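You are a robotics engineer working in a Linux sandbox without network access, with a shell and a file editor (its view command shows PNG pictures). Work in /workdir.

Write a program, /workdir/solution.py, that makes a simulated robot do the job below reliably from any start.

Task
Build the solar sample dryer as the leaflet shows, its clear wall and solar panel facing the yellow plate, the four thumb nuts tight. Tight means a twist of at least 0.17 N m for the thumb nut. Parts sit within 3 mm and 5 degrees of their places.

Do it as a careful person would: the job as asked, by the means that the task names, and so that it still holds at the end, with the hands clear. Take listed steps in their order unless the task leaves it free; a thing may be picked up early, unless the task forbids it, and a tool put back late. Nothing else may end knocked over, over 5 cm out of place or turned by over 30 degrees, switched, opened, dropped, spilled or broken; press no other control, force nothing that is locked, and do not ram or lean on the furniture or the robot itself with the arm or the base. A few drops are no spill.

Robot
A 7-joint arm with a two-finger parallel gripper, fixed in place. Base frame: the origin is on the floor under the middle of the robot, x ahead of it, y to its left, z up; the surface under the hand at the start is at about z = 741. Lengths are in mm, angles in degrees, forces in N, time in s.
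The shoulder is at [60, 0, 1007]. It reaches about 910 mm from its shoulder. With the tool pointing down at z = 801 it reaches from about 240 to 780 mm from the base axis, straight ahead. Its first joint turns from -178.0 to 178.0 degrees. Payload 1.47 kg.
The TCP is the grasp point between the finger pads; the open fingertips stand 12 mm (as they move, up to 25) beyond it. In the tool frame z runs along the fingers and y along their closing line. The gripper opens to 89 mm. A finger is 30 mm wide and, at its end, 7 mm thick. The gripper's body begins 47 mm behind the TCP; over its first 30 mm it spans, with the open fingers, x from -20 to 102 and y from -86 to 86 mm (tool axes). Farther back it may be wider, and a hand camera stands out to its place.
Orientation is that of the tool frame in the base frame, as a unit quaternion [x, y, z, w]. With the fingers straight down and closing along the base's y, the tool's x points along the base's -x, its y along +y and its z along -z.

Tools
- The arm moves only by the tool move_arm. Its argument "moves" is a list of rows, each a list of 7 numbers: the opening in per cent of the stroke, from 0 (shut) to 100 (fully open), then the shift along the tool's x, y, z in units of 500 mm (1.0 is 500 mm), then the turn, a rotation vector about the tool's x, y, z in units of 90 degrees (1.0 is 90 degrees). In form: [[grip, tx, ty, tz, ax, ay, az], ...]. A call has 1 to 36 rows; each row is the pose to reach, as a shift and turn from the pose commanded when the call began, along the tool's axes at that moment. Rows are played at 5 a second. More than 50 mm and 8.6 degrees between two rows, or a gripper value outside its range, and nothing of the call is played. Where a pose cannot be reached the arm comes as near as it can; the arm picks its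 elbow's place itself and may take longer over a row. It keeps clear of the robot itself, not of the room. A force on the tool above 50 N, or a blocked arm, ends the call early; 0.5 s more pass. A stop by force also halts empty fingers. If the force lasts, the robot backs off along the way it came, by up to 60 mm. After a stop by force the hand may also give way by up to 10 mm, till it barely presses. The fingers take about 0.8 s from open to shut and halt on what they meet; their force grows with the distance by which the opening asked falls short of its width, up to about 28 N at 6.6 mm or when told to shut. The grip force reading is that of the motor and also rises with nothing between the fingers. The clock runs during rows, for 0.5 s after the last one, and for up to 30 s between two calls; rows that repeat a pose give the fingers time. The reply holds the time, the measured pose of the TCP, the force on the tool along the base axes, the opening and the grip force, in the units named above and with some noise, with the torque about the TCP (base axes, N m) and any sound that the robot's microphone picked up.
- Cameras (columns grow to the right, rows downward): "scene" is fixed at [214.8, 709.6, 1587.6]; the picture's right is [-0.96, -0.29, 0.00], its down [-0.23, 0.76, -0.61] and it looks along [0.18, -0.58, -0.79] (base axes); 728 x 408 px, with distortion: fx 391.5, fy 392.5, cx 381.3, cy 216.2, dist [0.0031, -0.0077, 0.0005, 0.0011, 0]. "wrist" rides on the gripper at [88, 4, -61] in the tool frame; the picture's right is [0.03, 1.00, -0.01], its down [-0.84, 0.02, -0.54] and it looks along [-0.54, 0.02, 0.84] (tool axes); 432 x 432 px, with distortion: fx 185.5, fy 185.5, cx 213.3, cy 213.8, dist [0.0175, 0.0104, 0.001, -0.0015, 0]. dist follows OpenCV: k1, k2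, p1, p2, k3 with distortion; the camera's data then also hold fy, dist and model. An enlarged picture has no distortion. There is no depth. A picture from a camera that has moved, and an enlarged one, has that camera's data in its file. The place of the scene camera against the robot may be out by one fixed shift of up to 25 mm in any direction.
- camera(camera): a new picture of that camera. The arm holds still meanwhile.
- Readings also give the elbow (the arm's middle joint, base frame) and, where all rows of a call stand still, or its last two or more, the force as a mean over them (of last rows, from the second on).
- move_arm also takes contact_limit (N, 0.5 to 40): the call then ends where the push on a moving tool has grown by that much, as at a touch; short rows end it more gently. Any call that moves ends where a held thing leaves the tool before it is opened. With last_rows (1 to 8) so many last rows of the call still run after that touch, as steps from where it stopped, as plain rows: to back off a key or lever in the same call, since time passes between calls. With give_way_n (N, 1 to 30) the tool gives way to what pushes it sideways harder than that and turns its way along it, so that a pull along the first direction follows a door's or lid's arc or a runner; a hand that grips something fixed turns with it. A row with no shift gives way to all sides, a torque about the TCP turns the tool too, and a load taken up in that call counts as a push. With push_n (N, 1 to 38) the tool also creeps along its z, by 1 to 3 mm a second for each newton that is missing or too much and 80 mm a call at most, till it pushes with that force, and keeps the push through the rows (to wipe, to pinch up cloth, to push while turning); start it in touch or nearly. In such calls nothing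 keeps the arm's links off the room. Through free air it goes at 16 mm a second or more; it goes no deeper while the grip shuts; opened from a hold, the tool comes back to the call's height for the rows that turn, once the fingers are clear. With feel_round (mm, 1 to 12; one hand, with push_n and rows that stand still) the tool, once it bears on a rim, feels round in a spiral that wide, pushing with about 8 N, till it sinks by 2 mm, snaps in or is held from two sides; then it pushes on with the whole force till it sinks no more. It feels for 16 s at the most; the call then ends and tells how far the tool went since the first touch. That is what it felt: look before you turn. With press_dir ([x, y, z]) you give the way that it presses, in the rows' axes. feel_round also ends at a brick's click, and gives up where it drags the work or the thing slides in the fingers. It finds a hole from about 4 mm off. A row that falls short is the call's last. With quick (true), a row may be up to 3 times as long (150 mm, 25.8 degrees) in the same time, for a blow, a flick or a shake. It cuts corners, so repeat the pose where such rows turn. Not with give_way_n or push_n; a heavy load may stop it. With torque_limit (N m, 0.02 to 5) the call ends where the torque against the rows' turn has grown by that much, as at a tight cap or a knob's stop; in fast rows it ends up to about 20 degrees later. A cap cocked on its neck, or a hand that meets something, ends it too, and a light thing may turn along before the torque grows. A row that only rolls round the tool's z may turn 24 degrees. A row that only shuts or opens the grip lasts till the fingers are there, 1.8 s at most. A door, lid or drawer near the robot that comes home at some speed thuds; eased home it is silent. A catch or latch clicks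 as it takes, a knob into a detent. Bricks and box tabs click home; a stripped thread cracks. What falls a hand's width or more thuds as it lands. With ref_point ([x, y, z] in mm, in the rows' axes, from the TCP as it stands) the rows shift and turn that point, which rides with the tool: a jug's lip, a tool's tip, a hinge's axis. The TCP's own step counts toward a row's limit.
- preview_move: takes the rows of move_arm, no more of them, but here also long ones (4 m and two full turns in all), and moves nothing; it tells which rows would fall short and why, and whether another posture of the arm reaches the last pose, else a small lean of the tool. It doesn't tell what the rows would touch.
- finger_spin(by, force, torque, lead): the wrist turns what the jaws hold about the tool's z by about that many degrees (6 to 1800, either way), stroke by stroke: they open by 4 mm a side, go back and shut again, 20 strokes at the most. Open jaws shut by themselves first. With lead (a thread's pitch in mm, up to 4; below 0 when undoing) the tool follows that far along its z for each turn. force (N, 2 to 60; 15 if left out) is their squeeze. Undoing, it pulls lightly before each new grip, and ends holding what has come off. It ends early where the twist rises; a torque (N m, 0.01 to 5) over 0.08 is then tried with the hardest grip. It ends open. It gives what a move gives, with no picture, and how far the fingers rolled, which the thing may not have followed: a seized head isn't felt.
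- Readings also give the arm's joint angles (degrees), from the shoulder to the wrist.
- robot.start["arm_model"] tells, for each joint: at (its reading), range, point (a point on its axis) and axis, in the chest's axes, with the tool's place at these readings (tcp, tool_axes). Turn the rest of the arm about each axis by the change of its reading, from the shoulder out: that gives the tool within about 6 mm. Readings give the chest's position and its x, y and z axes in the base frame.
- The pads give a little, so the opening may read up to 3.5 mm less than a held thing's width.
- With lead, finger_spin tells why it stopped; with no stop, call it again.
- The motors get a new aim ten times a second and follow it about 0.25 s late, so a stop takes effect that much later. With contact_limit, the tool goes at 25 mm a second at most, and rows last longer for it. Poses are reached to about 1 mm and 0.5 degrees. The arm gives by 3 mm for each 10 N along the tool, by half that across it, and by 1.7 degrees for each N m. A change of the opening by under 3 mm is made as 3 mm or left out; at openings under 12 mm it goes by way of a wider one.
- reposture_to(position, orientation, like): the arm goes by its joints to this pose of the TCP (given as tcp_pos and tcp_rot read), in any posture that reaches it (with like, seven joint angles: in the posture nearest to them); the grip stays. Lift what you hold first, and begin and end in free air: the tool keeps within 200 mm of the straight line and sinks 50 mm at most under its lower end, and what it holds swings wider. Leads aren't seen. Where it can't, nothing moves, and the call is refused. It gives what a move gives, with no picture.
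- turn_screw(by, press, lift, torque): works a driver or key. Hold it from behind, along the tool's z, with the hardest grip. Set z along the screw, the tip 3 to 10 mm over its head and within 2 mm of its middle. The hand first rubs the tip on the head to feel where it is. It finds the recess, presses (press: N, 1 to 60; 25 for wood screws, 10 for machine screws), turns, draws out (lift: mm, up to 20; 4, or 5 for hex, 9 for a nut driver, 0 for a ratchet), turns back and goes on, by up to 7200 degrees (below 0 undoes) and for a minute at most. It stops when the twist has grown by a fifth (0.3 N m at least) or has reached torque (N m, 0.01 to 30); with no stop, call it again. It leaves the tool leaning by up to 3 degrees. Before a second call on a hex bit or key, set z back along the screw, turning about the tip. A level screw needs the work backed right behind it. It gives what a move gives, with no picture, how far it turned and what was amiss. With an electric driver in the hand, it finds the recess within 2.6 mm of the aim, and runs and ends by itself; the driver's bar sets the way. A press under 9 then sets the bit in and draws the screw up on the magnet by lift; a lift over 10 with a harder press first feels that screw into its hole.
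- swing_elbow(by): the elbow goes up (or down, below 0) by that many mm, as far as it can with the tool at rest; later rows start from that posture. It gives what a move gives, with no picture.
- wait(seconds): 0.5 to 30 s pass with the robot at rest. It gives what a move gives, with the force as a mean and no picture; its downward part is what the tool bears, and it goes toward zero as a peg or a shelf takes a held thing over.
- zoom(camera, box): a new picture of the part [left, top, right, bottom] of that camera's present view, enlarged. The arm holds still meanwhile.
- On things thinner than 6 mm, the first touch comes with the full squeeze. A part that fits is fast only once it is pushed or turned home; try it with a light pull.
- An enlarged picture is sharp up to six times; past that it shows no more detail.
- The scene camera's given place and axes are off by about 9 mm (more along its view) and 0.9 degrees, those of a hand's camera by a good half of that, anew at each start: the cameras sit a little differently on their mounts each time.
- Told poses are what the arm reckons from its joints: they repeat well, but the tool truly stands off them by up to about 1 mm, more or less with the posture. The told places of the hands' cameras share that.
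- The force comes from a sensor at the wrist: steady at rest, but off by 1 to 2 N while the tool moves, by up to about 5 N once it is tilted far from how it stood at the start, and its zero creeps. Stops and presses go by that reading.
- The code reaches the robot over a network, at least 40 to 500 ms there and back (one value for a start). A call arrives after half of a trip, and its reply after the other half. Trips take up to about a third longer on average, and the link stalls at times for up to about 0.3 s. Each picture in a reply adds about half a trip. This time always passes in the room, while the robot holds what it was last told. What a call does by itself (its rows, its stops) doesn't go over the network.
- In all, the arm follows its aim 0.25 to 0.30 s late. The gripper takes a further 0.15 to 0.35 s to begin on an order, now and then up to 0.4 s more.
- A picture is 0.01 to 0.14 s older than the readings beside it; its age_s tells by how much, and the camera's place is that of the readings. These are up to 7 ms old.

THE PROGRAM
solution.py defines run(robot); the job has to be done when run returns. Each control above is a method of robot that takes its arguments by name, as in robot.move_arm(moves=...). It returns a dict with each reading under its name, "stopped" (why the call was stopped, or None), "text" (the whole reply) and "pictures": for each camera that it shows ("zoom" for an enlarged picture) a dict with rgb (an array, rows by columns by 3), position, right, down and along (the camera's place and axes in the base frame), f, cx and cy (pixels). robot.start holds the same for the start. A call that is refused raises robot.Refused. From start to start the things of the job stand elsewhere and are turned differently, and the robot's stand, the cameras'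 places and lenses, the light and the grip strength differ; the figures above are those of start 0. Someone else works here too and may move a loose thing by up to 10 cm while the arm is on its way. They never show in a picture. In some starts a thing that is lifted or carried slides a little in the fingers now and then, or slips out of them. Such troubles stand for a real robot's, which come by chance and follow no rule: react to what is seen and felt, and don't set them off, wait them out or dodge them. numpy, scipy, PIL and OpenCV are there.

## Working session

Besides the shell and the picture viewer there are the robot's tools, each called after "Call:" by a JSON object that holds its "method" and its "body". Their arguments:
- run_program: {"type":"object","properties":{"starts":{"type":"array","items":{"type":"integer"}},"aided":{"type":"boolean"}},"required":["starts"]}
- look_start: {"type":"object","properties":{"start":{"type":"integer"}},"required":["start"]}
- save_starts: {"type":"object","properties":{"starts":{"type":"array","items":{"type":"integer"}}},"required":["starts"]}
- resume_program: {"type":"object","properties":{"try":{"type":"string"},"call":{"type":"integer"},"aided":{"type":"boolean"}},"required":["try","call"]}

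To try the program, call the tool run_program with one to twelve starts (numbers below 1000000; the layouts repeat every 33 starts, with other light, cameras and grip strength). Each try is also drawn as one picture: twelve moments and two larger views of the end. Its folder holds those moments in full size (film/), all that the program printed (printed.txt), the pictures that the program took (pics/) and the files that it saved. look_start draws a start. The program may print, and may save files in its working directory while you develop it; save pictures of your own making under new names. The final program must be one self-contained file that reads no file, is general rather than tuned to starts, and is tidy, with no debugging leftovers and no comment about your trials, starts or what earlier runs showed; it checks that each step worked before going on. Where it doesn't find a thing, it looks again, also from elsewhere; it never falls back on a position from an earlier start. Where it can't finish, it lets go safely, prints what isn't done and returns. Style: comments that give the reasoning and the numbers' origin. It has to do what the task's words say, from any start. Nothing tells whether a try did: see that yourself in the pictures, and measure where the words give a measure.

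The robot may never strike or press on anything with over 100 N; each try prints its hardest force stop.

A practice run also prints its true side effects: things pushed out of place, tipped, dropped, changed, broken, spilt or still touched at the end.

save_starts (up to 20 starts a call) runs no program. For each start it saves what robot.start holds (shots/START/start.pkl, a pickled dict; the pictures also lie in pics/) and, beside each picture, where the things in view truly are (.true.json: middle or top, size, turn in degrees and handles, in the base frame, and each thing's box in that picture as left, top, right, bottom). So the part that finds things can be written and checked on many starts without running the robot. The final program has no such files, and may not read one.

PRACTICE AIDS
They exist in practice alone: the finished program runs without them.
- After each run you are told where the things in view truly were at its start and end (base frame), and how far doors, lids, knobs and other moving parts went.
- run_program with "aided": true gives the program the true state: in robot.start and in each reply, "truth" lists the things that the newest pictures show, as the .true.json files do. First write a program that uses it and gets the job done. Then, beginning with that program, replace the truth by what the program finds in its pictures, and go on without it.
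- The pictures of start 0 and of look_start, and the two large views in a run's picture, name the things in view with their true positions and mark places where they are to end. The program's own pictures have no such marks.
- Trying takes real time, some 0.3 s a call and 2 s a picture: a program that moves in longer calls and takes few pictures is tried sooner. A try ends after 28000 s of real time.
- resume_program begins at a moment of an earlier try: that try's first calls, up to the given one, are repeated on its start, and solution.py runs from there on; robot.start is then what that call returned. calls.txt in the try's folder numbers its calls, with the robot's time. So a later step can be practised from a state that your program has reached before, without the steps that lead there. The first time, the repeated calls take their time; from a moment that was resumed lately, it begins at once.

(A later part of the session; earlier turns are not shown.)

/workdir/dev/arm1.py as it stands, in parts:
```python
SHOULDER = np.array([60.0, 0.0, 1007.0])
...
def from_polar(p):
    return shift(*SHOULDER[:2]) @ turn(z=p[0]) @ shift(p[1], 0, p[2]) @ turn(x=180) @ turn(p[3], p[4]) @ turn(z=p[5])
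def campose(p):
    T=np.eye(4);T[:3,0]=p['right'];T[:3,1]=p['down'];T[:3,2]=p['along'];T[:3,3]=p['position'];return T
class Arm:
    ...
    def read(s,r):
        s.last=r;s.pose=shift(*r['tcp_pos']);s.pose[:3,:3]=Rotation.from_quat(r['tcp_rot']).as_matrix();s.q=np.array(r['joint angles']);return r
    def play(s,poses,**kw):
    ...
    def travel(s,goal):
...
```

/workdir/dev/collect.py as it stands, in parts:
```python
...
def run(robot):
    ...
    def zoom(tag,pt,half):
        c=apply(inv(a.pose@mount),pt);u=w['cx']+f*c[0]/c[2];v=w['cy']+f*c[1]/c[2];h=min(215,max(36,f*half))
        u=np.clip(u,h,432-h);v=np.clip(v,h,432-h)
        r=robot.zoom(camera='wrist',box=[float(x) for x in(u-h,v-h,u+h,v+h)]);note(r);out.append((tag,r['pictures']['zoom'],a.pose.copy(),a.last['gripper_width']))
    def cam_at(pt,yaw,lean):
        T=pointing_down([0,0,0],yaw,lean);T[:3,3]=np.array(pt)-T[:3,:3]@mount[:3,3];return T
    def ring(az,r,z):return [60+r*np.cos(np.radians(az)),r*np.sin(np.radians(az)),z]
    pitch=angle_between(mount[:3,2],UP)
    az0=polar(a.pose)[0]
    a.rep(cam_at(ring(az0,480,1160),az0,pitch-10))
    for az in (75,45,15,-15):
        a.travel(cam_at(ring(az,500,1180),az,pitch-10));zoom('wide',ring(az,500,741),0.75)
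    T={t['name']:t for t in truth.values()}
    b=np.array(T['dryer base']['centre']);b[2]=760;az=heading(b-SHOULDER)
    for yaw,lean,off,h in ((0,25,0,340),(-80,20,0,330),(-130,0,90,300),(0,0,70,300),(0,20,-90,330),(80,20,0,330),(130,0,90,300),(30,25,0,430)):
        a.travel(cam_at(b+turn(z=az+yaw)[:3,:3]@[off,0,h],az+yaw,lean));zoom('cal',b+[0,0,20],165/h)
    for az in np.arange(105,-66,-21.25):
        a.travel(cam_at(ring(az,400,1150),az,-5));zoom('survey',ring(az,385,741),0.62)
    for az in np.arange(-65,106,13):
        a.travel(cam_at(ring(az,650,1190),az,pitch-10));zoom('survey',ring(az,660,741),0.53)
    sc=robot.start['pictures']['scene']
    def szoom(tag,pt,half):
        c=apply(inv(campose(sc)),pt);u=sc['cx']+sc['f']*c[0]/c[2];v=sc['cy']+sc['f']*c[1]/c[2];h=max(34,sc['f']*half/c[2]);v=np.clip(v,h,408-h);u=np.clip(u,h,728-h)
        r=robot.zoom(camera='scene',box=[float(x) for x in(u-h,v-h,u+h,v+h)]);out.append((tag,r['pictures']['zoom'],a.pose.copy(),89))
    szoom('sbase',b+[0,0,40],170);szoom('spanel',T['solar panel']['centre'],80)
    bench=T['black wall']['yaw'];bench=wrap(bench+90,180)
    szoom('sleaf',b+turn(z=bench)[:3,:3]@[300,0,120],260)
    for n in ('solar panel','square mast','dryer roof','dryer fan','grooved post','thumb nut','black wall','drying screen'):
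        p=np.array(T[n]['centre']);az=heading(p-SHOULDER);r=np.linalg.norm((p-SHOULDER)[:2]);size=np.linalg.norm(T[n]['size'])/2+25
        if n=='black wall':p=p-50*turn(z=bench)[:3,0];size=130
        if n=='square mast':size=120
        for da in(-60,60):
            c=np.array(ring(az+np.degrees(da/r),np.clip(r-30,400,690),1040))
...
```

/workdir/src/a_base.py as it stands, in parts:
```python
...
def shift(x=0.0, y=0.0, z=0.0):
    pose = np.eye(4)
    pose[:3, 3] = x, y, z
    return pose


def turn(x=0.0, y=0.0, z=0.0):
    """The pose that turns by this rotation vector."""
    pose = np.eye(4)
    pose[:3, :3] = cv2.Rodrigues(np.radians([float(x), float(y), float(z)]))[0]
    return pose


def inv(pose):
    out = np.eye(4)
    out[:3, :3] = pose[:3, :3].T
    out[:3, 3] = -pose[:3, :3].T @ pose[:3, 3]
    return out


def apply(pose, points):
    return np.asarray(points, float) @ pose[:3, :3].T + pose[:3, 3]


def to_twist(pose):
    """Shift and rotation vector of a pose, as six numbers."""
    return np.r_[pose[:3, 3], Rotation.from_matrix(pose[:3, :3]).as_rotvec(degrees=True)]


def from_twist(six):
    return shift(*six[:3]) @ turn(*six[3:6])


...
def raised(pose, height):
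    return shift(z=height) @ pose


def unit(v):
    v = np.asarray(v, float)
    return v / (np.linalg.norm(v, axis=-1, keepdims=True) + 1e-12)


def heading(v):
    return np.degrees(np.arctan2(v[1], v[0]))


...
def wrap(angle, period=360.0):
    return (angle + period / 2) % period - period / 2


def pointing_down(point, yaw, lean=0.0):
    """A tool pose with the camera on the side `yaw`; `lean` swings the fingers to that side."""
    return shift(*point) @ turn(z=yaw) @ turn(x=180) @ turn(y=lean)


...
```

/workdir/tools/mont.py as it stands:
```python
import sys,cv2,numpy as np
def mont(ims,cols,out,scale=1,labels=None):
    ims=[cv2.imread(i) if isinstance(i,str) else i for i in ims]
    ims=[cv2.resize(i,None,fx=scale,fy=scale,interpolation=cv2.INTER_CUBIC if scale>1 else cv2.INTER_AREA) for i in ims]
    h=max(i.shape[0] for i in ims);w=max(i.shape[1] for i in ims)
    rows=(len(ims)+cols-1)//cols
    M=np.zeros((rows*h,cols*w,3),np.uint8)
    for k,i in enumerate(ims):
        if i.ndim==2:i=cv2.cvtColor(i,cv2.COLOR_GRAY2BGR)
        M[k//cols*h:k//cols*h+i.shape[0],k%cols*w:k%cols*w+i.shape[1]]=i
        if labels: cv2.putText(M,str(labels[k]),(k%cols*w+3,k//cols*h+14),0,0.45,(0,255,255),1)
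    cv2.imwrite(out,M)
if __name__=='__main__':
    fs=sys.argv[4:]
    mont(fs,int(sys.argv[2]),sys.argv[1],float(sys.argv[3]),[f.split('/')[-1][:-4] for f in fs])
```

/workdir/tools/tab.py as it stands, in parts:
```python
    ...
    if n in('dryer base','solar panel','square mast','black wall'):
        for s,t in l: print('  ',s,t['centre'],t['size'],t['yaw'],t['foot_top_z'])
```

```bash
cd /workdir
cat > src/b_shape.py <<'E'
# ---------------------------------------------------------------------------------------------
# Solids made of boxes and upright cylinders
# ---------------------------------------------------------------------------------------------

CORNERS = np.array(list(itertools.product((-1.0, 1.0), repeat=3)))
QUARTERS = [(1, 1), (-1, 1), (-1, -1), (1, -1)]


def box(x, y, z, frame=np.eye(4)):
    """A box as (pose, half sizes). A side is a (from, to) pair, or a length about the origin."""
    ends = np.array([sorted(s) if np.ndim(s) else (-s / 2, s / 2) for s in (x, y, z)], float)
    return frame @ shift(*ends.mean(1)), (ends[:, 1] - ends[:, 0]) / 2


def square_tube(outer, inner, z, frame=np.eye(4)):
    rims = [(s * inner / 2, s * outer / 2) for s in (-1, 1)]
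    return [box(r, outer, z, frame) for r in rims] + [box(inner, r, z, frame) for r in rims]


def outline(width, depth, frame):
    """The four sides of a rectangle, each as a pair of points."""
    corners = apply(frame, [(a * width / 2, b * depth / 2, 0) for a, b in QUARTERS])
    return list(zip(corners, np.roll(corners, 1, 0)))


def placed(pose, boxes):
    return [(pose @ frame, half) for frame, half in boxes]


def in_boxes(points, boxes):
    """The points in the axes of each box (box, point, axis), and the boxes' half sizes."""
    frames = np.array([frame for frame, _ in boxes])
    local = (np.atleast_2d(points)[None] - frames[:, None, :3, 3]) @ frames[:, :3, :3]
    return local, np.array([half for _, half in boxes])[:, None]


def box_distances(points, boxes):
    """The distance (box, point) of each point from each box; below zero inside."""
    local, half = in_boxes(points, boxes)
    beyond = np.abs(local) - half
    return np.linalg.norm(np.maximum(beyond, 0), axis=2) + np.minimum(beyond.max(2), 0)


def distances(points, boxes):
    return box_distances(points, boxes).min(0) if boxes else np.full(len(points), np.inf)


def boxes_near(point, radius, boxes):
    if not boxes:
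        return []
    return [b for b, d in zip(boxes, box_distances(point, boxes)[:, 0]) if d < radius]


def hidden(points, eye, boxes):
    """Which points have a box between them and the eye."""
    if not boxes or not len(points):
        return np.zeros(len(points), bool)
    start, half = in_boxes(points, boxes)
    way = in_boxes(eye, boxes)[0] - start + 1e-9
    # Boxes are shrunk a hair so that they don't hide their own edges.
    a, b = (0.03 - half - start) / way, (half - 0.03 - start) / way
    enter, leave = np.minimum(a, b).max(2), np.maximum(a, b).min(2)
    return ((enter < leave) & (leave > 0) & (enter < 1)).any(0)


def skin(boxes, spacing):
    """Points that cover the faces of the boxes."""
    points = []
    for frame, half in boxes:
        ticks = [np.linspace(-1, 1, int(np.ceil(2 * h / spacing)) + 1) for h in half]
        grid = np.stack(np.meshgrid(*ticks), -1).reshape(-1, 3)
        points.append(apply(frame, grid[np.abs(grid).max(1) == 1] * half))
    return np.concatenate(points)


def line_samples(a, b, spacing):
    """Rows of point and direction along a line, keeping off its ends."""
    a, b = np.asarray(a, float), np.asarray(b, float)
    count = int(np.linalg.norm(b - a) / spacing + 1.37)
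    along = (np.arange(count)[:, None] + 0.5) / count
    return np.c_[a + along * (b - a), np.tile(unit(b - a), (count, 1))]


def circle_samples(x, y, z, radius, spacing):
    count = 4 * max(3, int(1.6 * radius / spacing + 0.37))
    a = (np.arange(count) + 0.5) * 2 * np.pi / count
    c, s = np.cos(a), np.sin(a)
    return np.c_[x + radius * c, y + radius * s, z + 0 * a, -s, c, 0 * a]


class Shape:
    """A solid and the edges that it shows.

    cylinders: (x, y, radius, bottom, top). circles (x, y, z, radius) and lines (pairs of points)
    are the rims of holes and printed marks.
    """

    def __init__(self, scale, spacing, boxes=(), cylinders=(), circles=(), lines=()):
        rims = [(x, y, z, r) for x, y, r, *ends in cylinders for z in ends]
        edges = [circle_samples(*c, spacing) for c in [*circles, *rims]]
        edges += [line_samples(a, b, spacing) for a, b in lines]
        edges += self.box_edges(list(boxes), spacing)
        self.edges = np.concatenate(edges) * [scale, scale, scale, 1, 1, 1]
        self.spacing = spacing
        self.cylinders = np.reshape(cylinders, (-1, 5)) * scale
        # Two inscribed squares stand in for a cylinder as an obstacle.
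        cores = [box(1.4 * r, 1.4 * r, ends, shift(x, y) @ turn(z=a))
                 for x, y, r, *ends in cylinders for a in (0, 45)]
        self.boxes = [(shift(*frame[:3, 3] * (scale - 1)) @ frame, half * scale)
                      for frame, half in [*boxes, *cores]]
        self.skin = skin(self.boxes, 14)
        self.middle = (self.skin.min(0) + self.skin.max(0)) / 2
        self.radius = np.linalg.norm(self.skin - self.middle, axis=1).max()

    @staticmethod
    def box_edges(boxes, spacing):
        """Edges of the union: round a true edge, one or three of the four quarters are solid."""
        edges = []
        for (frame, half), axis, (a, b) in itertools.product(boxes, range(3), QUARTERS):
            along, u, v = np.roll(np.eye(3), -axis, 0)
            ends = apply(frame, [(a * u + b * v + s * along) * half for s in (-1, 1)])
            rows = line_samples(*ends, spacing)
            solid = sum(distances(rows[:, :3] + frame[:3, :3] @ (c * u + d * v) * 0.1, boxes) < 0
                        for c, d in QUARTERS)
            edges.append(rows[solid % 2 == 1])
        return edges

    def edges_from(self, eye):
        """The edges that show from a point in the shape's own axes."""
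        edges = [self.edges]
        for x, y, radius, bottom, top in self.cylinders:
            way = eye[:2] - (x, y)
            if np.hypot(*way) > 2 * radius:
                spread = np.arccos(radius / np.hypot(*way))
                for a in np.radians(heading(way)) + np.array([-spread, spread]):
                    side = x + radius * np.cos(a), y + radius * np.sin(a)
                    edges.append(line_samples((*side, bottom), (*side, top), 2 * self.spacing))
        edges = np.concatenate(edges)
        return edges[~hidden(edges[:, :3], eye, self.boxes)]


E
cat > src/d_view.py <<'E'
# ---------------------------------------------------------------------------------------------
# Pictures, and fitting a shape's edges to them
# ---------------------------------------------------------------------------------------------

def camera_pose(picture):
    pose = shift(*picture["position"])
    axes = np.column_stack([picture["right"], picture["down"], picture["along"]])
    pose[:3, :3] = Rotation.from_matrix(axes).as_matrix()
    return pose


def sample(image, pixels):
    """Interpolated values at an (n, m, 2) array of pixels; zero outside the picture."""
    return cv2.remap(image, pixels.astype(np.float32), None, cv2.INTER_LINEAR)


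def slopes(tones, blur):
    smooth = cv2.GaussianBlur(tones, (0, 0), blur)
    return cv2.Scharr(smooth, -1, 1, 0, scale=1 / 32), cv2.Scharr(smooth, -1, 0, 1, scale=1 / 32)


def edge_code(tones, blur, floor):
    """Per pixel, cosine and sine of twice the slope's direction, fading out on weak slopes.

    Doubling the angle drops the sign of the contrast, which the light decides. Dividing by the
    neighbourhood's energy thins strong edges and quietens wood grain.
    """
    gx, gy = slopes(tones, blur)
    xx, yy, xy = (gx * gx).sum(2), (gy * gy).sum(2), (gx * gy).sum(2)
    energy = 0.7 * (xx + yy) + 0.6 * cv2.GaussianBlur(xx + yy, (0, 0), 2.5 * blur) + floor**2
    return np.dstack([(xx - yy) / energy, 2 * xy / energy])


def doubled(normals):
    c, s = normals[..., 0], normals[..., 1]
    return np.stack([c * c - s * s, 2 * c * s], -1)


class View:
    """An enlarged, so undistorted, picture. `robot` are the robot's boxes when it was taken."""

    def __init__(self, picture, correction, robot, doubt):
        self.rgb = picture["rgb"]
        self.pose = camera_pose(picture) @ correction
        self.f, self.centre = picture["f"], np.array([picture["cx"], picture["cy"]]) - 0.5
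        self.size = np.array(self.rgb.shape[1::-1])
        self.robot = robot
        self.doubt = doubt  # how far off the camera's place may be, mm
        # On a log scale an edge is as strong in the shade as in the sun.
        self.tones = np.log(self.rgb.astype(np.float32) + 40)
        self.gx, self.gy = slopes(self.tones, 0.9)
        self.grain = float(np.percentile(np.sqrt((self.gx**2 + self.gy**2).sum(2)), 35))

    @property
    def eye(self):
        return self.pose[:3, 3]

    def pixels(self, local):
        return self.centre + self.f * local[..., :2] / np.maximum(local[..., 2:], 1)

    def project(self, points):
        return self.pixels(apply(inv(self.pose), points))

    def shows(self, points, boxes=()):
        pixels = self.project(points)
        inside = np.all((pixels > 3) & (pixels < self.size - 4), axis=1)
        inside[inside] = ~hidden(points[inside], self.eye, [*self.robot, *boxes])
        return inside

    def colours(self, points, boxes=()):
        """The colours of those of the points that show."""
        columns, rows = np.rint(self.project(points[self.shows(points, boxes)])).astype(int).T
        return self.rgb[rows, columns].astype(float)

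    def edges(self, shape, pose, others):
        """The shape's edge points that show (in its own axes), their pixels and pixel normals."""
        edges = shape.edges_from(apply(np.linalg.inv(pose), self.eye))
        edges = edges[self.shows(apply(pose, edges[:, :3]), others)]
        pixels = self.project(apply(pose, edges[:, :3]))
        ahead = self.project(apply(pose, edges[:, :3] + 0.1 * edges[:, 3:]))
        return edges[:, :3], pixels, unit(ahead - pixels)[:, ::-1] * [1, -1]

    def nearest_edges(self, pixels, normals, reach):
        """For each pixel, how far along its normal the likeliest edge lies, and how clear it is."""
        steps = np.arange(-np.ceil(reach) - 0.5, np.ceil(reach) + 1, 0.5)
        track = pixels[:, None] + steps[:, None] * normals[:, None]
        gx, gy = (cv2.remap(g, track.astype(np.float32), None, cv2.INTER_CUBIC)
                  for g in (self.gx, self.gy))
        nx, ny = normals[:, None, :1], normals[:, None, 1:]
        across, along = ((gx * nx + gy * ny)**2).sum(2), ((gx * ny - gy * nx)**2).sum(2)
        # A faint ripple beside a strong edge is the camera's sharpening.
        rival = cv2.dilate(across, np.ones((1, 13)))
        clear = (across / (across + 6 * along + 0.03 * rival + (2.5 * self.grain)**2))[:, 1:-1]
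        before, here, after = across[:, :-2], across[:, 1:-1], across[:, 2:]
        clear = clear * ((here > before) & (here >= after) & (clear > 0.3))
        best = (clear * np.exp(-1.5 * (steps[1:-1] / reach)**2)).argmax(1)
        rows = np.arange(len(pixels))
        a, b, c = (np.sqrt(v[rows, best]) for v in (before, here, after))
        between = np.clip((a - c) / (2 * (a - 2 * b + c) - 1e-12), -1, 1)
        return steps[1:-1][best] + 0.5 * between, clear[rows, best]

    def pixels_per_mm(self, point):
        return self.f / max(apply(inv(self.pose), point)[2], 20)


def fit_edges(shape, views, place, spread, others, reaches=(1.5, 1.0, 0.6, 0.4)):
    """Finds the numbers x for which the shape at place(x, view) lies on the pictures' edges.

    spread: how far each number is expected to be from zero. reaches: how far (mm) each round
    looks for edges. Each camera may also shift by its doubt. Returns x and the share of the
    expected edges that were found.
    """
    count = len(spread)
    spread = np.r_[spread, np.repeat([view.doubt for view in views], 3)]
    x, share = np.zeros(len(spread)), 0.0  # in units of the spread

    def pose_in(x, k):
        x = x * spread
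        return shift(*x[count + 3 * k:count + 3 * k + 3]) @ place(x[:count], views[k])

    for reach in reaches:
        found = []
        for k, view in enumerate(views):
            pose = pose_in(x, k)
            points, pixels, normals = view.edges(shape, pose, others)
            if len(points) < 8:
                continue
            scale = view.pixels_per_mm(apply(pose, points.mean(0)))
            window = max(1.5, reach * scale)
            offset, clear = view.nearest_edges(pixels, normals, window)
            slope = np.zeros((len(points), len(x)))
            for i in [*range(count), *range(count + 3 * k, count + 3 * k + 3)]:
                nudged = view.project(apply(pose_in(x + 0.01 * np.eye(len(x))[i], k), points))
                slope[:, i] = ((nudged - pixels) * normals).sum(1) / 0.01
            # Errors of neighbouring points go together, so each counts as a rather rough reading.
            noise = np.hypot(0.8, 0.3 * scale)
            found.append(np.c_[offset, clear, np.tile([window, noise], (len(points), 1)), slope])
        if not found:
            break
        found = np.concatenate(found)
        (offset, clear, window, noise), slope = found[:, :4].T, found[:, 4:]
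        step = np.zeros(len(x))
        for tolerance in (2.0, 1.0, 0.5, 0.35):
            miss = (offset - slope @ step) / window
            weight = clear / (1 + (miss / tolerance)**2)**2 / noise**2
            step = np.linalg.solve(slope.T * weight @ slope + np.eye(len(x)),
                                   slope.T @ (weight * offset) - x)
        x += step
        share = float(np.mean(clear * (np.abs(offset - slope @ step) < 0.8 * window)))
    return (x * spread)[:count], share


def best_of(shape, views, poses, nominal, others, coarseness):
    """The pose, of many near the nominal one, whose edges best match the pictures."""
    poses, total = np.asarray(poses, np.float32), np.zeros(len(poses))
    for view in views:
        points, _, normals = view.edges(shape, nominal, others)
        if len(points) < 8:
            continue
        every = len(points) // 160 + 1
        blur = max(0.9, 0.4 * coarseness * view.pixels_per_mm(apply(nominal, points.mean(0))))
        code = edge_code(view.tones, blur, 2.2 * view.grain / blur)
        seen = inv(view.pose).astype(np.float32) @ poses
        local = points[::every].astype(np.float32) @ seen[:, :3, :3].transpose(0, 2, 1)
        match = sample(code, view.pixels(local + seen[:, None, :3, 3])) * doubled(normals[::every])
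        total += every * match.sum((1, 2))
    return poses[total.argmax()].astype(float) if total.max() > 0 else nominal


def variations(pose, frame, *ticks):
    """The pose moved by every combination of six lists of shifts and turns in that frame."""
    twists = np.array(list(itertools.product(*ticks)), float)
    moves = np.tile(np.eye(4), (len(twists), 1, 1))
    moves[:, :3, 3] = twists[:, :3]
    moves[:, :3, :3] = Rotation.from_rotvec(twists[:, 3:], degrees=True).as_matrix()
    return frame @ moves @ (inv(frame) @ pose)


def ticks(limit, step):
    count = int(round(limit / step))
    return np.arange(-count, count + 1) * step


E
cat > dev/measure.py <<'E'
import pickle,sys
sys.path.insert(0,'tools')
from mont import mont
exec(open('src/a_base.py').read()+open('src/b_shape.py').read()+open('src/d_view.py').read())
np.set_printoptions(precision=2,suppress=True,linewidth=170)
def base(s,L=210,W=170,H=16,rx=85,ry=65,pk=25,rr=3,top=128,yl=100,yt=20,y0=81,y1=86):
    return Shape(s,3,[box(L,W,(0,H)),box(yl,(-y1,-y0),(1,yt))],[(a*rx,b*ry,rr,H,top) for a,b in QUARTERS],lines=[l for a,b in QUARTERS for l in outline(pk,pk,shift(a*rx,b*ry,H))])
def draw(v,items,k=2):
    im=cv2.resize(v.rgb[...,::-1],None,fx=k,fy=k,interpolation=cv2.INTER_CUBIC)
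    im=(255*(im/255)**.7).astype(np.uint8)
    for sh,P in items:
        for p in v.edges(sh,P,[])[1]:cv2.circle(im,tuple(np.rint(((p+.5)*k-.5)*16).astype(int)),12,(0,0,255),-1,cv2.LINE_AA,4)
    return im
def S(s):return np.diag([s,s,s,1.])
def load(n):
    out,truth,mount=pickle.load(open(f'data/{n}.pkl','rb'))
    T={t['name']:t for t in truth};t=T['dryer base']
    s=t['size'][0]/210;P=shift(*t['centre'][:2],t['foot_top_z'][0])@turn(z=t['yaw'])
    sh=base(s);C=np.eye(4)
    V=[View(p,C,[],0.3) for tag,p,_,_ in out if tag=='cal']
    from scipy.optimize import least_squares
    own=[]
    for v in V:
        Q=best_of(sh,[v],variations(P,P,ticks(16,2),ticks(16,2),ticks(12,4),[0],[0],ticks(1.5,1.5)),P,[],2)
        x,q=fit_edges(sh,[v],lambda x,_:Q@from_twist(x),[3,3,5,1,1,1],[],(3,2,1,1));own.append(Q@from_twist(x))
    pts=CORNERS*[85,65,50]+[0,0,60]
    sp=np.array([5,5,5,.6,.6,.6,10,10,10,5,.04])
    def place(x,v):return v.pose@inv(from_twist(x[:6]))@inv(v.pose)@P@shift(*x[6:9])@turn(z=x[9])@S(1+x[10])
    x0=least_squares(lambda x:np.r_[np.concatenate([(v.project(apply(place(x,v),pts))-v.project(apply(Q,pts))).ravel() for v,Q in zip(V,own)]),x/sp],np.zeros(11),loss='soft_l1').x
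    x,q=fit_edges(sh,V,lambda x,v:place(x0+x,v),sp,[]);x=x+x0
    P2=P@shift(*x[6:9])@turn(z=x[9])
    print(n,'cam',x[:6],'base',P2[:3,3]-P[:3,3],x[9].round(2),'size',np.array([210,170,129])*s*(1+x[10]),t['size'],round(q,2))
    return out,truth,mount,from_twist(x[:6]),P2,s*(1+x[10])
def dims(build,names,cases,iters=(2,1.5,1,.7,.5,.5),free=[3,3,.3,.01,.01,3]):
    import inspect
    d={k:float(v.default) for k,v in inspect.signature(build).parameters.items() if k in names}
    for reach in iters:
        A=[];B=[];n=len(d)+6*len(cases)+sum(3*len(c[0]) for c in cases);col=len(d)
        for c in cases:
            V,P,s=c;sh=build(s,**d);alt=[build(s,**{**d,k:d[k]+1e-3}) for k in d];pc=col;col+=6
            for v in V:
                e=apply(inv(P),v.eye);pts,px,nr=v.edges(sh,P,[]);sc=v.pixels_per_mm(P[:3,3]);w=max(1.5,reach*sc)
                off,cl=v.nearest_edges(px,nr,w);J=np.zeros((len(pts),n))
                for i,a in enumerate(alt):
                    p2=a.edges_from(e)[:,:3];from scipy.spatial import cKDTree
                    dd,j=cKDTree(p2).query(pts);J[:,i]=((v.project(apply(P,p2[j]))-px)*nr).sum(1)/1e-3*(dd<.01)*3
                for i in range(6):J[:,pc+i]=((v.project(apply(P@from_twist(np.eye(6)[i]*1e-3),pts))-px)*nr).sum(1)/1e-3*free[i]
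                for i in range(3):J[:,col+i]=((v.project(apply(P,pts)+np.eye(3)[i]*1e-3)-px)*nr).sum(1)/1e-3*.1
                col+=3;wt=np.sqrt(cl/(1+(off/w/.6)**2)**2)/np.hypot(.8,.3*sc);A.append(J*wt[:,None]);B.append(off*wt)
        A=np.concatenate(A);B=np.concatenate(B);H=np.linalg.inv(A.T@A+np.eye(n));x=H@A.T@B
        for i,k in enumerate(d):d[k]+=3*x[i]
        col=len(d)
        for c in cases:
            c[1]=c[1]@from_twist(x[col:col+6]*free);col+=6
            for v in c[0]:v.pose=shift(*-x[col:col+3]*.1)@v.pose;col+=3
    print(build.__name__,' '.join(f'{k}={v:.2f}({3*H[i,i]**.5:.2f})' for i,(k,v) in enumerate(d.items())));return d
if __name__=='__main__':
    D={n:load(n) for n in (0,1,2,4,6,7,8,10,15,16)}
    pickle.dump({n:d[3:] for n,d in D.items()},open('data/cal.pkl','wb'))
    cases=[[[View(p,d[3],[],.3) for tag,p,_,_ in d[0] if tag=='cal'],d[4],d[5]] for d in D.values()]
    d=dims(base,'W H rx ry pk rr top yl yt y0 y1'.split(),cases[:6])
    c=cases[2];mont([draw(v,[(base(c[2],**d),c[1])]) for v in c[0][2:5:2]],2,'v/a.png')
E
time python3 dev/measure.py
```

```text
0 cam [-0.96 -1.    0.08 -0.28  0.06  0.57] base [ 0.56 -0.1   5.93] 0.47 size [202.31 163.78 124.28] [203.0, 164.0, 125.0] 0.69
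1 cam [ 0.68 -1.03  3.11  0.24  0.25 -0.52] base [ 0.01 -1.13  6.73] -0.42 size [197.45 159.84 121.29] [198.0, 160.0, 122.0] 0.69
2 cam [-2.56  3.26 -2.07 -0.18 -0.09 -0.3 ] base [-0.01  0.8   6.1 ] -0.32 size [209.9  169.92 128.94] [210.0, 170.0, 129.0] 0.61
4 cam [ 1.92  2.17  3.35 -0.11 -0.    0.1 ] base [-0.53  0.14  5.24] 0.24 size [195.65 158.38 120.18] [196.0, 159.0, 120.0] 0.63
6 cam [ 4.46 -0.03 -4.42  0.29  0.06  0.19] base [-0.34 -1.2   6.04] -0.1 size [204.57 165.6  125.66] [205.0, 166.0, 126.0] 0.6
7 cam [-3.34 -0.86 -2.82 -0.35  0.68 -0.04] base [-0.39 -0.18  5.98] 0.02 size [198.4  160.61 121.87] [199.0, 161.0, 122.0] 0.63
8 cam [ 1.11  3.09  1.63 -0.1   0.28  0.57] base [-0.51 -0.18  6.18] 0.14 size [208.28 168.61 127.95] [209.0, 169.0, 128.0] 0.64
10 cam [-0.07  0.6   0.6  -0.01 -0.73  0.32] base [-0.36  0.46  4.92] 0.08 size [194.6  157.53 119.54] [195.0, 158.0, 120.0] 0.61
15 cam [-2.6   3.02  5.56 -0.26  0.26 -0.08] base [ 0.04 -0.14  6.09] -0.4 size [202.71 164.1  124.52] [204.0, 165.0, 125.0] 0.58
16 cam [-0.1   5.02  4.25 -0.38  0.17 -0.01] base [0.52 0.31 4.76] -0.43 size [197.54 159.91 121.35] [197.0, 160.0, 121.0] 0.63
base W=169.94(0.03) H=15.92(0.13) rx=85.15(0.01) ry=65.11(0.01) pk=25.44(0.02) rr=2.97(0.01) top=126.07(0.17) yl=100.49(0.10) yt=16.50(0.16) y0=79.89(0.03) y1=85.53(0.03)
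real	0m17.679s
user	0m19.535s
sys	0m1.439s
```

View /workdir/v/a.png

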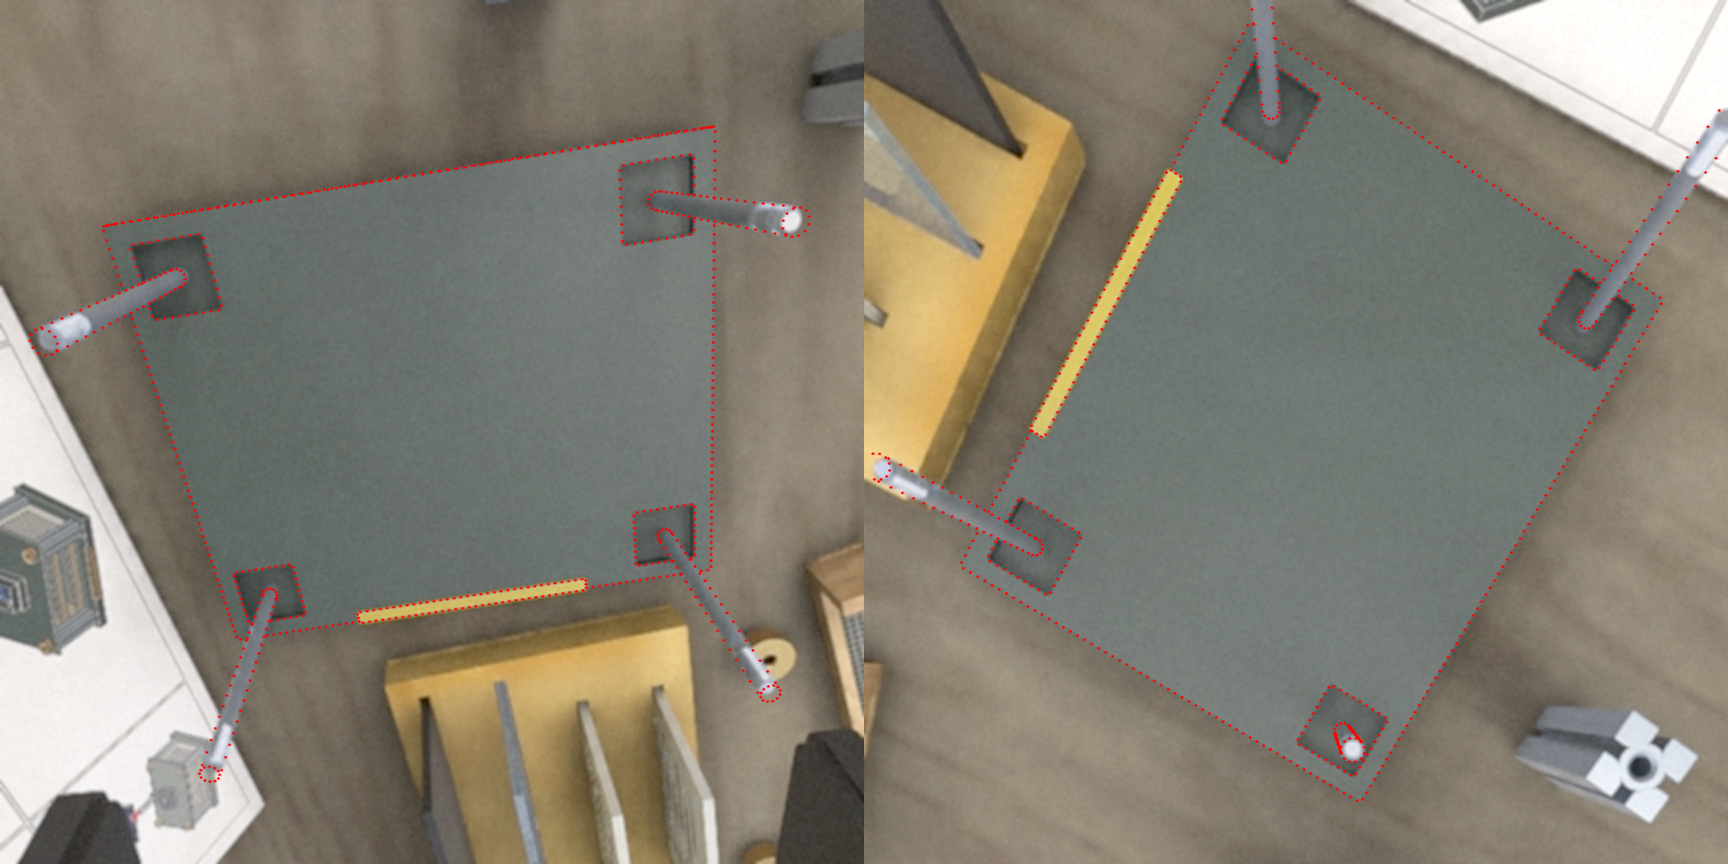

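```bash
cd /workdir; python3 - <<'E'
s=open('dev/measure.py').read()
s=s.replace("L=210,W=170,H=16,rx=85,ry=65,pk=25,rr=3,top=128,yl=100,yt=20,y0=81,y1=86","L=209.6,W=169.6,H=22,rx=85,ry=65,pk=25.4,rr=3,top=129,yl=100.3,yt=22.5,y0=79.8,y1=85.4,sh=118,tr=2.2,fl=17")
s=s.replace("[(a*rx,b*ry,rr,H,top) for a,b in QUARTERS],","[(a*rx,b*ry,rr,H,sh) for a,b in QUARTERS],[(a*rx,b*ry,top,tr) for a,b in QUARTERS],")
s=s.replace("'W H rx ry pk rr top yl yt y0 y1'","'W H rx ry pk rr top tr sh yl yt y0 y1'")
open('dev/measure.py','w').write(s)
E
python3 dev/measure.py | cut -c1-200; cat > dev/m2.py <<'E'
import sys;sys.path.insert(0,'dev')
from measure import *
cal=pickle.load(open('data/cal.pkl','rb'))
D={n:pickle.load(open(f'data/{n}.pkl','rb')) for n in cal}
def post(s,w=24,g=5,h=95,ro=7,ri=4.6):
    return Shape(s,1.5,[box((a*g/2,a*w/2),(b*g/2,b*w/2),(0,h)) for a,b in QUARTERS]+[box(11,11,(1,h-1))],circles=[(0,0,h,ri)])
def nut(s,r=12,h=12,ri=3.5):return Shape(s,1.5,[],[(0,0,r,0,h)],[(0,0,h,ri)])
def fan(s,w=44,h=28,r=20,hub=7.5,hz=26):return Shape(s,2,[box(w,w,(0,h))],circles=[(0,0,h,r),(0,0,h,hub)])
def mast(s,w=12,h=74,t=10,ht=75):return Shape(s,1.5,[box(w,w,(15,h))],lines=outline(t,t,shift(z=ht)))
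def screen(s,L=162,W=102,e=8,he=38,t=6,hs=16,hl=40,hw=12,hh=32,fl=3):
    return Shape(s,3,[box((a*(L/2-e),a*L/2),W,(0,he)) for a in(-1,1)]+[box(L-1,(a*(W/2-t),a*W/2),(0,hs)) for a in(-1,1)]+[box(hl,hw,(0,hh)),box(L-2,W-2,(0,fl))])
def roof(s,L=204,W=164,t=6,fo=52,fi=45.5,fh=20,fy=0,so=22,si=13,sh=26,sy=58,hr=3.7,v=34):
    return Shape(s,3,[box(L,W,(0,t))]+square_tube(fo,fi,(1,fh),shift(y=fy))+square_tube(so,si,(1,sh),shift(y=sy)),circles=[(85*a,65*b,t,hr) for a,b in QUARTERS],lines=outline(v,v,shift(0,fy,t)))
def panel(s,L=110,W=58,t=5,a=20,z=35,y=0,cl=104,cw=52,so=20):
    F=shift(0,y,z)@turn(x=a)
    ls=outline(cl,cw,F)
    return Shape(s,3,[box(L,W,(-t,0),F),box(so,so,(0,27))],lines=ls)
def wall(s,L=154,t=4,h=88):return Shape(s,3,[box(L,t,(20,h))])
def getcases(name,build,ns):
    cs=[]
    for n in ns:
        out,truth,_=D[n];C,B,s=cal[n]
        V=[View(p,C,[],.2) for tag,p,_,_ in out if tag==name]
        c=V[0].eye+V[0].pose[:3,:3]@np.r_[(216-V[0].centre)/V[0].f,1]*280
        t=min((t for t in truth if t['name']==name),key=lambda t:np.linalg.norm(V[0].project(np.array(t['centre']))-216))
        if t['tilt']:continue
        P=shift(*t['centre'][:2],B[2,3]+{'square mast':6,'black wall':4}.get(name,0)*s)@turn(z=t['yaw'])
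        W=[View(p,C,[],.3) for tag,p,_,_ in out if tag in('survey','cal')]
        V+=[v for v in W if v.shows(apply(P,build(s).skin)).all()][:4]
        cs.append([V,P,s])
    return cs
if __name__=='__main__':
    for n in (0,1,2,4):
        a,b=[p for tag,p,_,_ in D[n][0] if tag in('sbase','sleaf')]
        k=a['f']/b['f'];M=np.float32([[1/k,0,b['cx']-a['cx']/k],[0,1/k,b['cy']-a['cy']/k]]);g=lambda p:p['rgb'].mean(2).astype(np.float32)
        M2=cv2.findTransformECC(g(a),g(b),M.copy(),cv2.MOTION_AFFINE)[1];print('conv',((M2-M)@[364,204,1])/(1-1/k),k)
    ims=[]
    for name,build,keys in(('grooved post',post,'w g h ri'),('thumb nut',nut,'r h ri'),('dryer fan',fan,'w h r hub'),('square mast',mast,'w h t ht'),('drying screen',screen,'L W e he t hs hl hw hh fl'),('dryer roof',roof,'L W t fo fi fh fy so si sh sy hr v'),('solar panel',panel,'L W t a z cl cw'),('black wall',wall,'L t h')):
        cs=getcases(name,build,(0,1,2,4,6));P0=[c[1] for c in cs];d=dims(build,keys.split(),cs,(4,3,2,1.5,1,.7,.5));print('  ',np.array([to_twist(inv(p)@c[1])[[0,1,5]] for p,c in zip(P0,cs)]).round(1).tolist())
        c=cs[0];ims.append(draw(c[0][1],[(build(c[2],**d),c[1])],1.15))
    mont(ims,4,'v/a.png')
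E
python3 dev/m2.py
```

```text
0 cam [-0.89 -1.04 -0.27 -0.3   0.07  0.52] base [ 0.56 -0.11  0.1 ] 0.52 size [202.92 164.27 124.65] [203.0, 164.0, 125.0] 0.79
1 cam [ 0.8  -1.06  2.79  0.22  0.26 -0.62] base [-0.   -1.16  1.  ] -0.32 size [198.05 160.32 121.66] [198.0, 160.0, 122.0] 0.79
2 cam [-2.71  3.1  -2.26 -0.21 -0.07 -0.29] base [-0.01  0.82  0.08] -0.33 size [210.4  170.33 129.25] [210.0, 170.0, 129.0] 0.71
4 cam [ 1.84  2.12  3.27 -0.12  0.01  0.1 ] base [-0.52  0.13 -0.39] 0.26 size [196.06 158.71 120.43] [196.0, 159.0, 120.0] 0.73
6 cam [ 4.51 -0.03 -4.65  0.28  0.04  0.22] base [-0.34 -1.18  0.12] -0.15 size [205.08 166.02 125.98] [205.0, 166.0, 126.0] 0.7
7 cam [-3.27 -1.06 -2.86 -0.39  0.69 -0.1 ] base [-0.41 -0.18  0.36] 0.07 size [198.76 160.9  122.1 ] [199.0, 161.0, 122.0] 0.73
8 cam [ 1.12  3.16  1.23 -0.1   0.28  0.54] base [-0.49 -0.17  0.24] 0.16 size [208.9  169.11 128.32] [209.0, 169.0, 128.0] 0.74
10 cam [-0.07  0.54  0.54 -0.02 -0.73  0.3 ] base [-0.35  0.5  -0.61] 0.09 size [195.   157.86 119.79] [195.0, 158.0, 120.0] 0.69
15 cam [-2.77  2.94  5.32 -0.28  0.28 -0.03] base [ 0.05 -0.15  0.16] -0.46 size [203.26 164.55 124.86] [204.0, 165.0, 125.0] 0.68
16 cam [-0.16  5.05  4.05 -0.39  0.18  0.03] base [ 0.51  0.3  -0.79] -0.47 size [197.96 160.26 121.61] [197.0, 160.0, 121.0] 0.72
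base W=169.61(0.03) H=21.82(0.13) rx=84.99(0.01) ry=64.99(0.01) pk=25.40(0.02) rr=2.98(0.01) top=129.17(0.14) yl=100.29(0.10) yt=22.44(0.16) y0=79.73(0.03) y1=85.36(0.03) sh=117.89(0.18) tr=2.09(0.01)
conv [-0.13 -0.19] 1.5274985883681536
conv [-0.43  0.17] 1.5718807702453177
conv [-0.23  0.43] 1.510387422796182
conv [-0.63  0.32] 1.4709966883879928
post w=23.84(0.01) g=4.80(0.02) h=94.74(0.11) ri=4.58(0.03)
   [[-0.6, 0.6, 0.7], [0.2, -0.6, -0.3], [0.1, 0.8, -0.1], [-0.8, 0.5, -0.2], [-0.5, -0.7, -0.4]]
nut r=12.27(0.01) h=9.62(0.12) ri=3.29(0.03)
   [[0.5, -0.3, 0.0], [0.2, 0.8, 0.0], [-0.3, 0.1, -0.0], [-0.1, 0.3, 0.0], [-1.0, -0.5, -0.0]]
fan w=43.75(0.02) h=27.80(0.11) r=19.03(0.02) hub=7.67(0.04)
   [[-0.2, 0.0, -0.0], [-0.4, -1.0, -0.4], [1.0, -0.0, -0.5], [0.2, 0.2, -0.1], [0.5, 0.0, -0.0]]
mast w=11.93(0.03) h=75.52(0.19) t=10.15(0.06) ht=77.59(0.19)
   [[0.4, 1.0, 0.3], [0.1, -0.5, 0.6], [-0.7, 0.5, 0.5], [-0.3, -0.1, -0.4], [0.8, 0.1, -1.5]]
screen L=162.19(0.08) W=101.94(0.05) e=7.88(0.03) he=36.76(0.18) t=5.85(0.02) hs=15.12(0.17) hl=39.49(0.09) hw=11.67(0.06) hh=33.55(0.19) fl=3.00(3.00)
   [[-0.2, -0.7, -0.2], [-0.2, -0.1, -0.2], [1.0, -0.3, -0.3], [-0.4, 0.3, -0.4], [0.1, -0.6, 0.1]]
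roof L=203.86(0.08) W=163.80(0.07) t=4.96(0.17) fo=52.27(0.05) fi=45.34(0.07) fh=18.47(0.19) fy=-0.05(0.03) so=20.94(0.10) si=15.12(0.17) sh=24.62(0.28) sy=57.26(0.10) hr=3.61(0.03) v=36.33(0.06)
   [[-0.8, 0.3, 0.4], [-0.4, 0.3, 0.1], [0.4, 0.5, 0.1], [0.4, 0.5, -0.1], [1.5, -0.3, 0.0]]
panel L=110.32(0.06) W=55.78(0.05) t=0.35(0.16) a=14.99(0.17) z=34.82(0.19) cl=102.83(0.08) cw=49.79(0.08)
   [[-0.9, -0.8, -0.0], [0.3, -0.2, 0.1], [-0.3, -0.3, 0.3], [-0.3, -0.1, -0.4], [-0.0, 0.1, -0.0]]
wall L=151.50(0.10) t=3.85(0.03) h=93.63(0.16)
   [[-0.7, 0.2, -0.0], [1.1, -0.3, 0.2], [-0.1, -0.7, 0.3], [-0.3, -0.1, -0.2], [0.4, -0.3, -0.8]]
```

View /workdir/v/a.png

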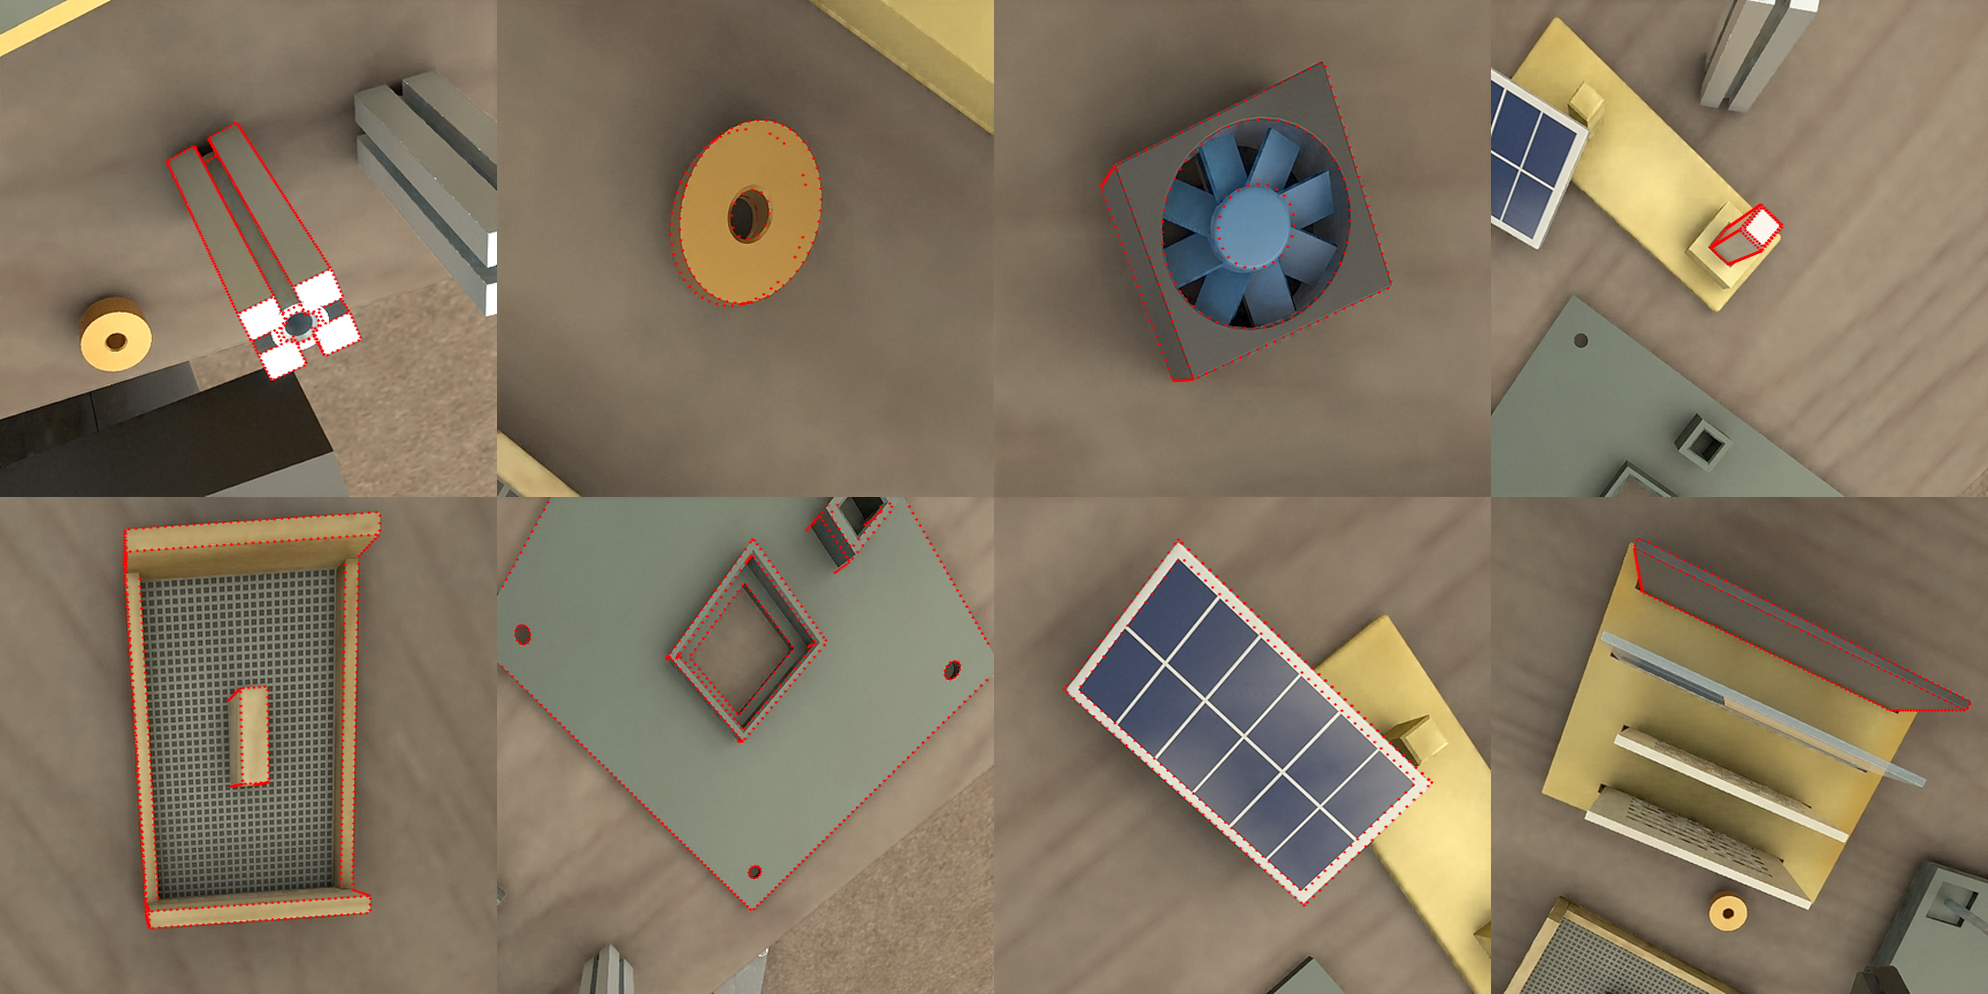

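```bash
cd /workdir; python3 - <<'E'
s=open('dev/collect.py').read()
i=s.index("    for az in (75,45,15,-15):");j=s.index("    T={t['name']")
s=s[:i]+s[j:]
i=s.index("    for az in np.arange(105,-66");j=s.index("    sc=robot.start")
s=s[:i]+"    for h in (.9,.7,.5,.33,.25,.2):zoom('conv',b+[50+7*h,40,0],h)\n"+s[j:]
i=s.index("    szoom('sbase'")
s=s[:i]+'''    a.travel(from_polar([100 if sc['position'][1]<0 else -50,420,1100,0,0,0]))
    szoom('sbase',b+[0,0,40],140)
    bench=wrap(T['black wall']['yaw']+90,180)
    for dy in (-90,90):
        for dx,dz in ((250,70),(330,190)):szoom('sleaf',b+turn(z=bench)[:3,:3]@[dx,dy,dz],110)
    N=('solar panel','square mast','dryer roof','dryer fan','grooved post','thumb nut','black wall','drying screen')
    def where(n):
        p=np.array(T[n]['centre']);size=np.linalg.norm(T[n]['size'])/2+10
        if n=='black wall':p=p-50*turn(z=bench)[:3,0];size=130
        if n=='square mast':size=100;p=p+40*turn(z=bench)[:3,0]
        return p,size
    for n in N:szoom('s'+n,*where(n))
    for n in N:
        p,size=where(n);az=heading(p-SHOULDER);r=np.linalg.norm((p-SHOULDER)[:2])
        for da,dr in((-170,0),(0,-170),(170,0),(0,150)):
            rr=np.clip(r+dr,400,690)
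            c=np.array(ring(az+np.degrees(da/r),rr,1020))
            T0=cam_at(c,az,0);l=apply(inv(T0@mount),p);lean=np.clip(-np.degrees(np.arctan2(l[1],l[2]))-15,-10,np.interp(rr,[400,600],[10,50]))
            a.travel(cam_at(c,az,lean));zoom(n,p,size/np.linalg.norm(c-p))
    side=heading(sc['position']-b);az=heading(b-SHOULDER)
    for yaw in (0,90):
        a.travel(pointing_down(b+[0,0,180],az+wrap(side+yaw-az,180),0))
        for g in (100,60,30,5):
            a.grip=g;a.play([a.aim]*6)
            szoom('sfingers',a.pose[:3,3]+[0,0,50],120)
            if yaw:r=robot.zoom(camera='wrist',box=[66,130,366,430]);out.append(('fingers',r['pictures']['zoom'],a.pose.copy(),a.last['gripper_width']))
    yaw=az+wrap(T['dryer base']['yaw']+90-az,180)
    a.travel(pointing_down(b+[0,0,180],yaw,0))
    for g in (3,15,30,45,60,80,100):
        a.grip=g;a.travel(pointing_down(b+[0,0,50],yaw,0));a.play([a.aim]*4)
        r=a.play([raised(a.aim,-2*k) for k in range(1,25)],contact_limit=2);a.read(robot.wait(seconds=.6));print('TOUCH',g,a.last['gripper_width'],a.last['tcp_pos'],a.last['contact_force'])
        a.aim=a.pose.copy();a.play([raised(a.aim,20)]*2);print('UP',(a.pose-a.aim)[:3,3])
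    pickle.dump((out,list(truth.values()),mount),open('data.pkl','wb'))
    print(' '*3000)
'''
open('dev/collect2.py','w').write(s)
E
cat src/a_base.py dev/arm1.py dev/collect2.py > solution.py
```

```text
(no output)
```

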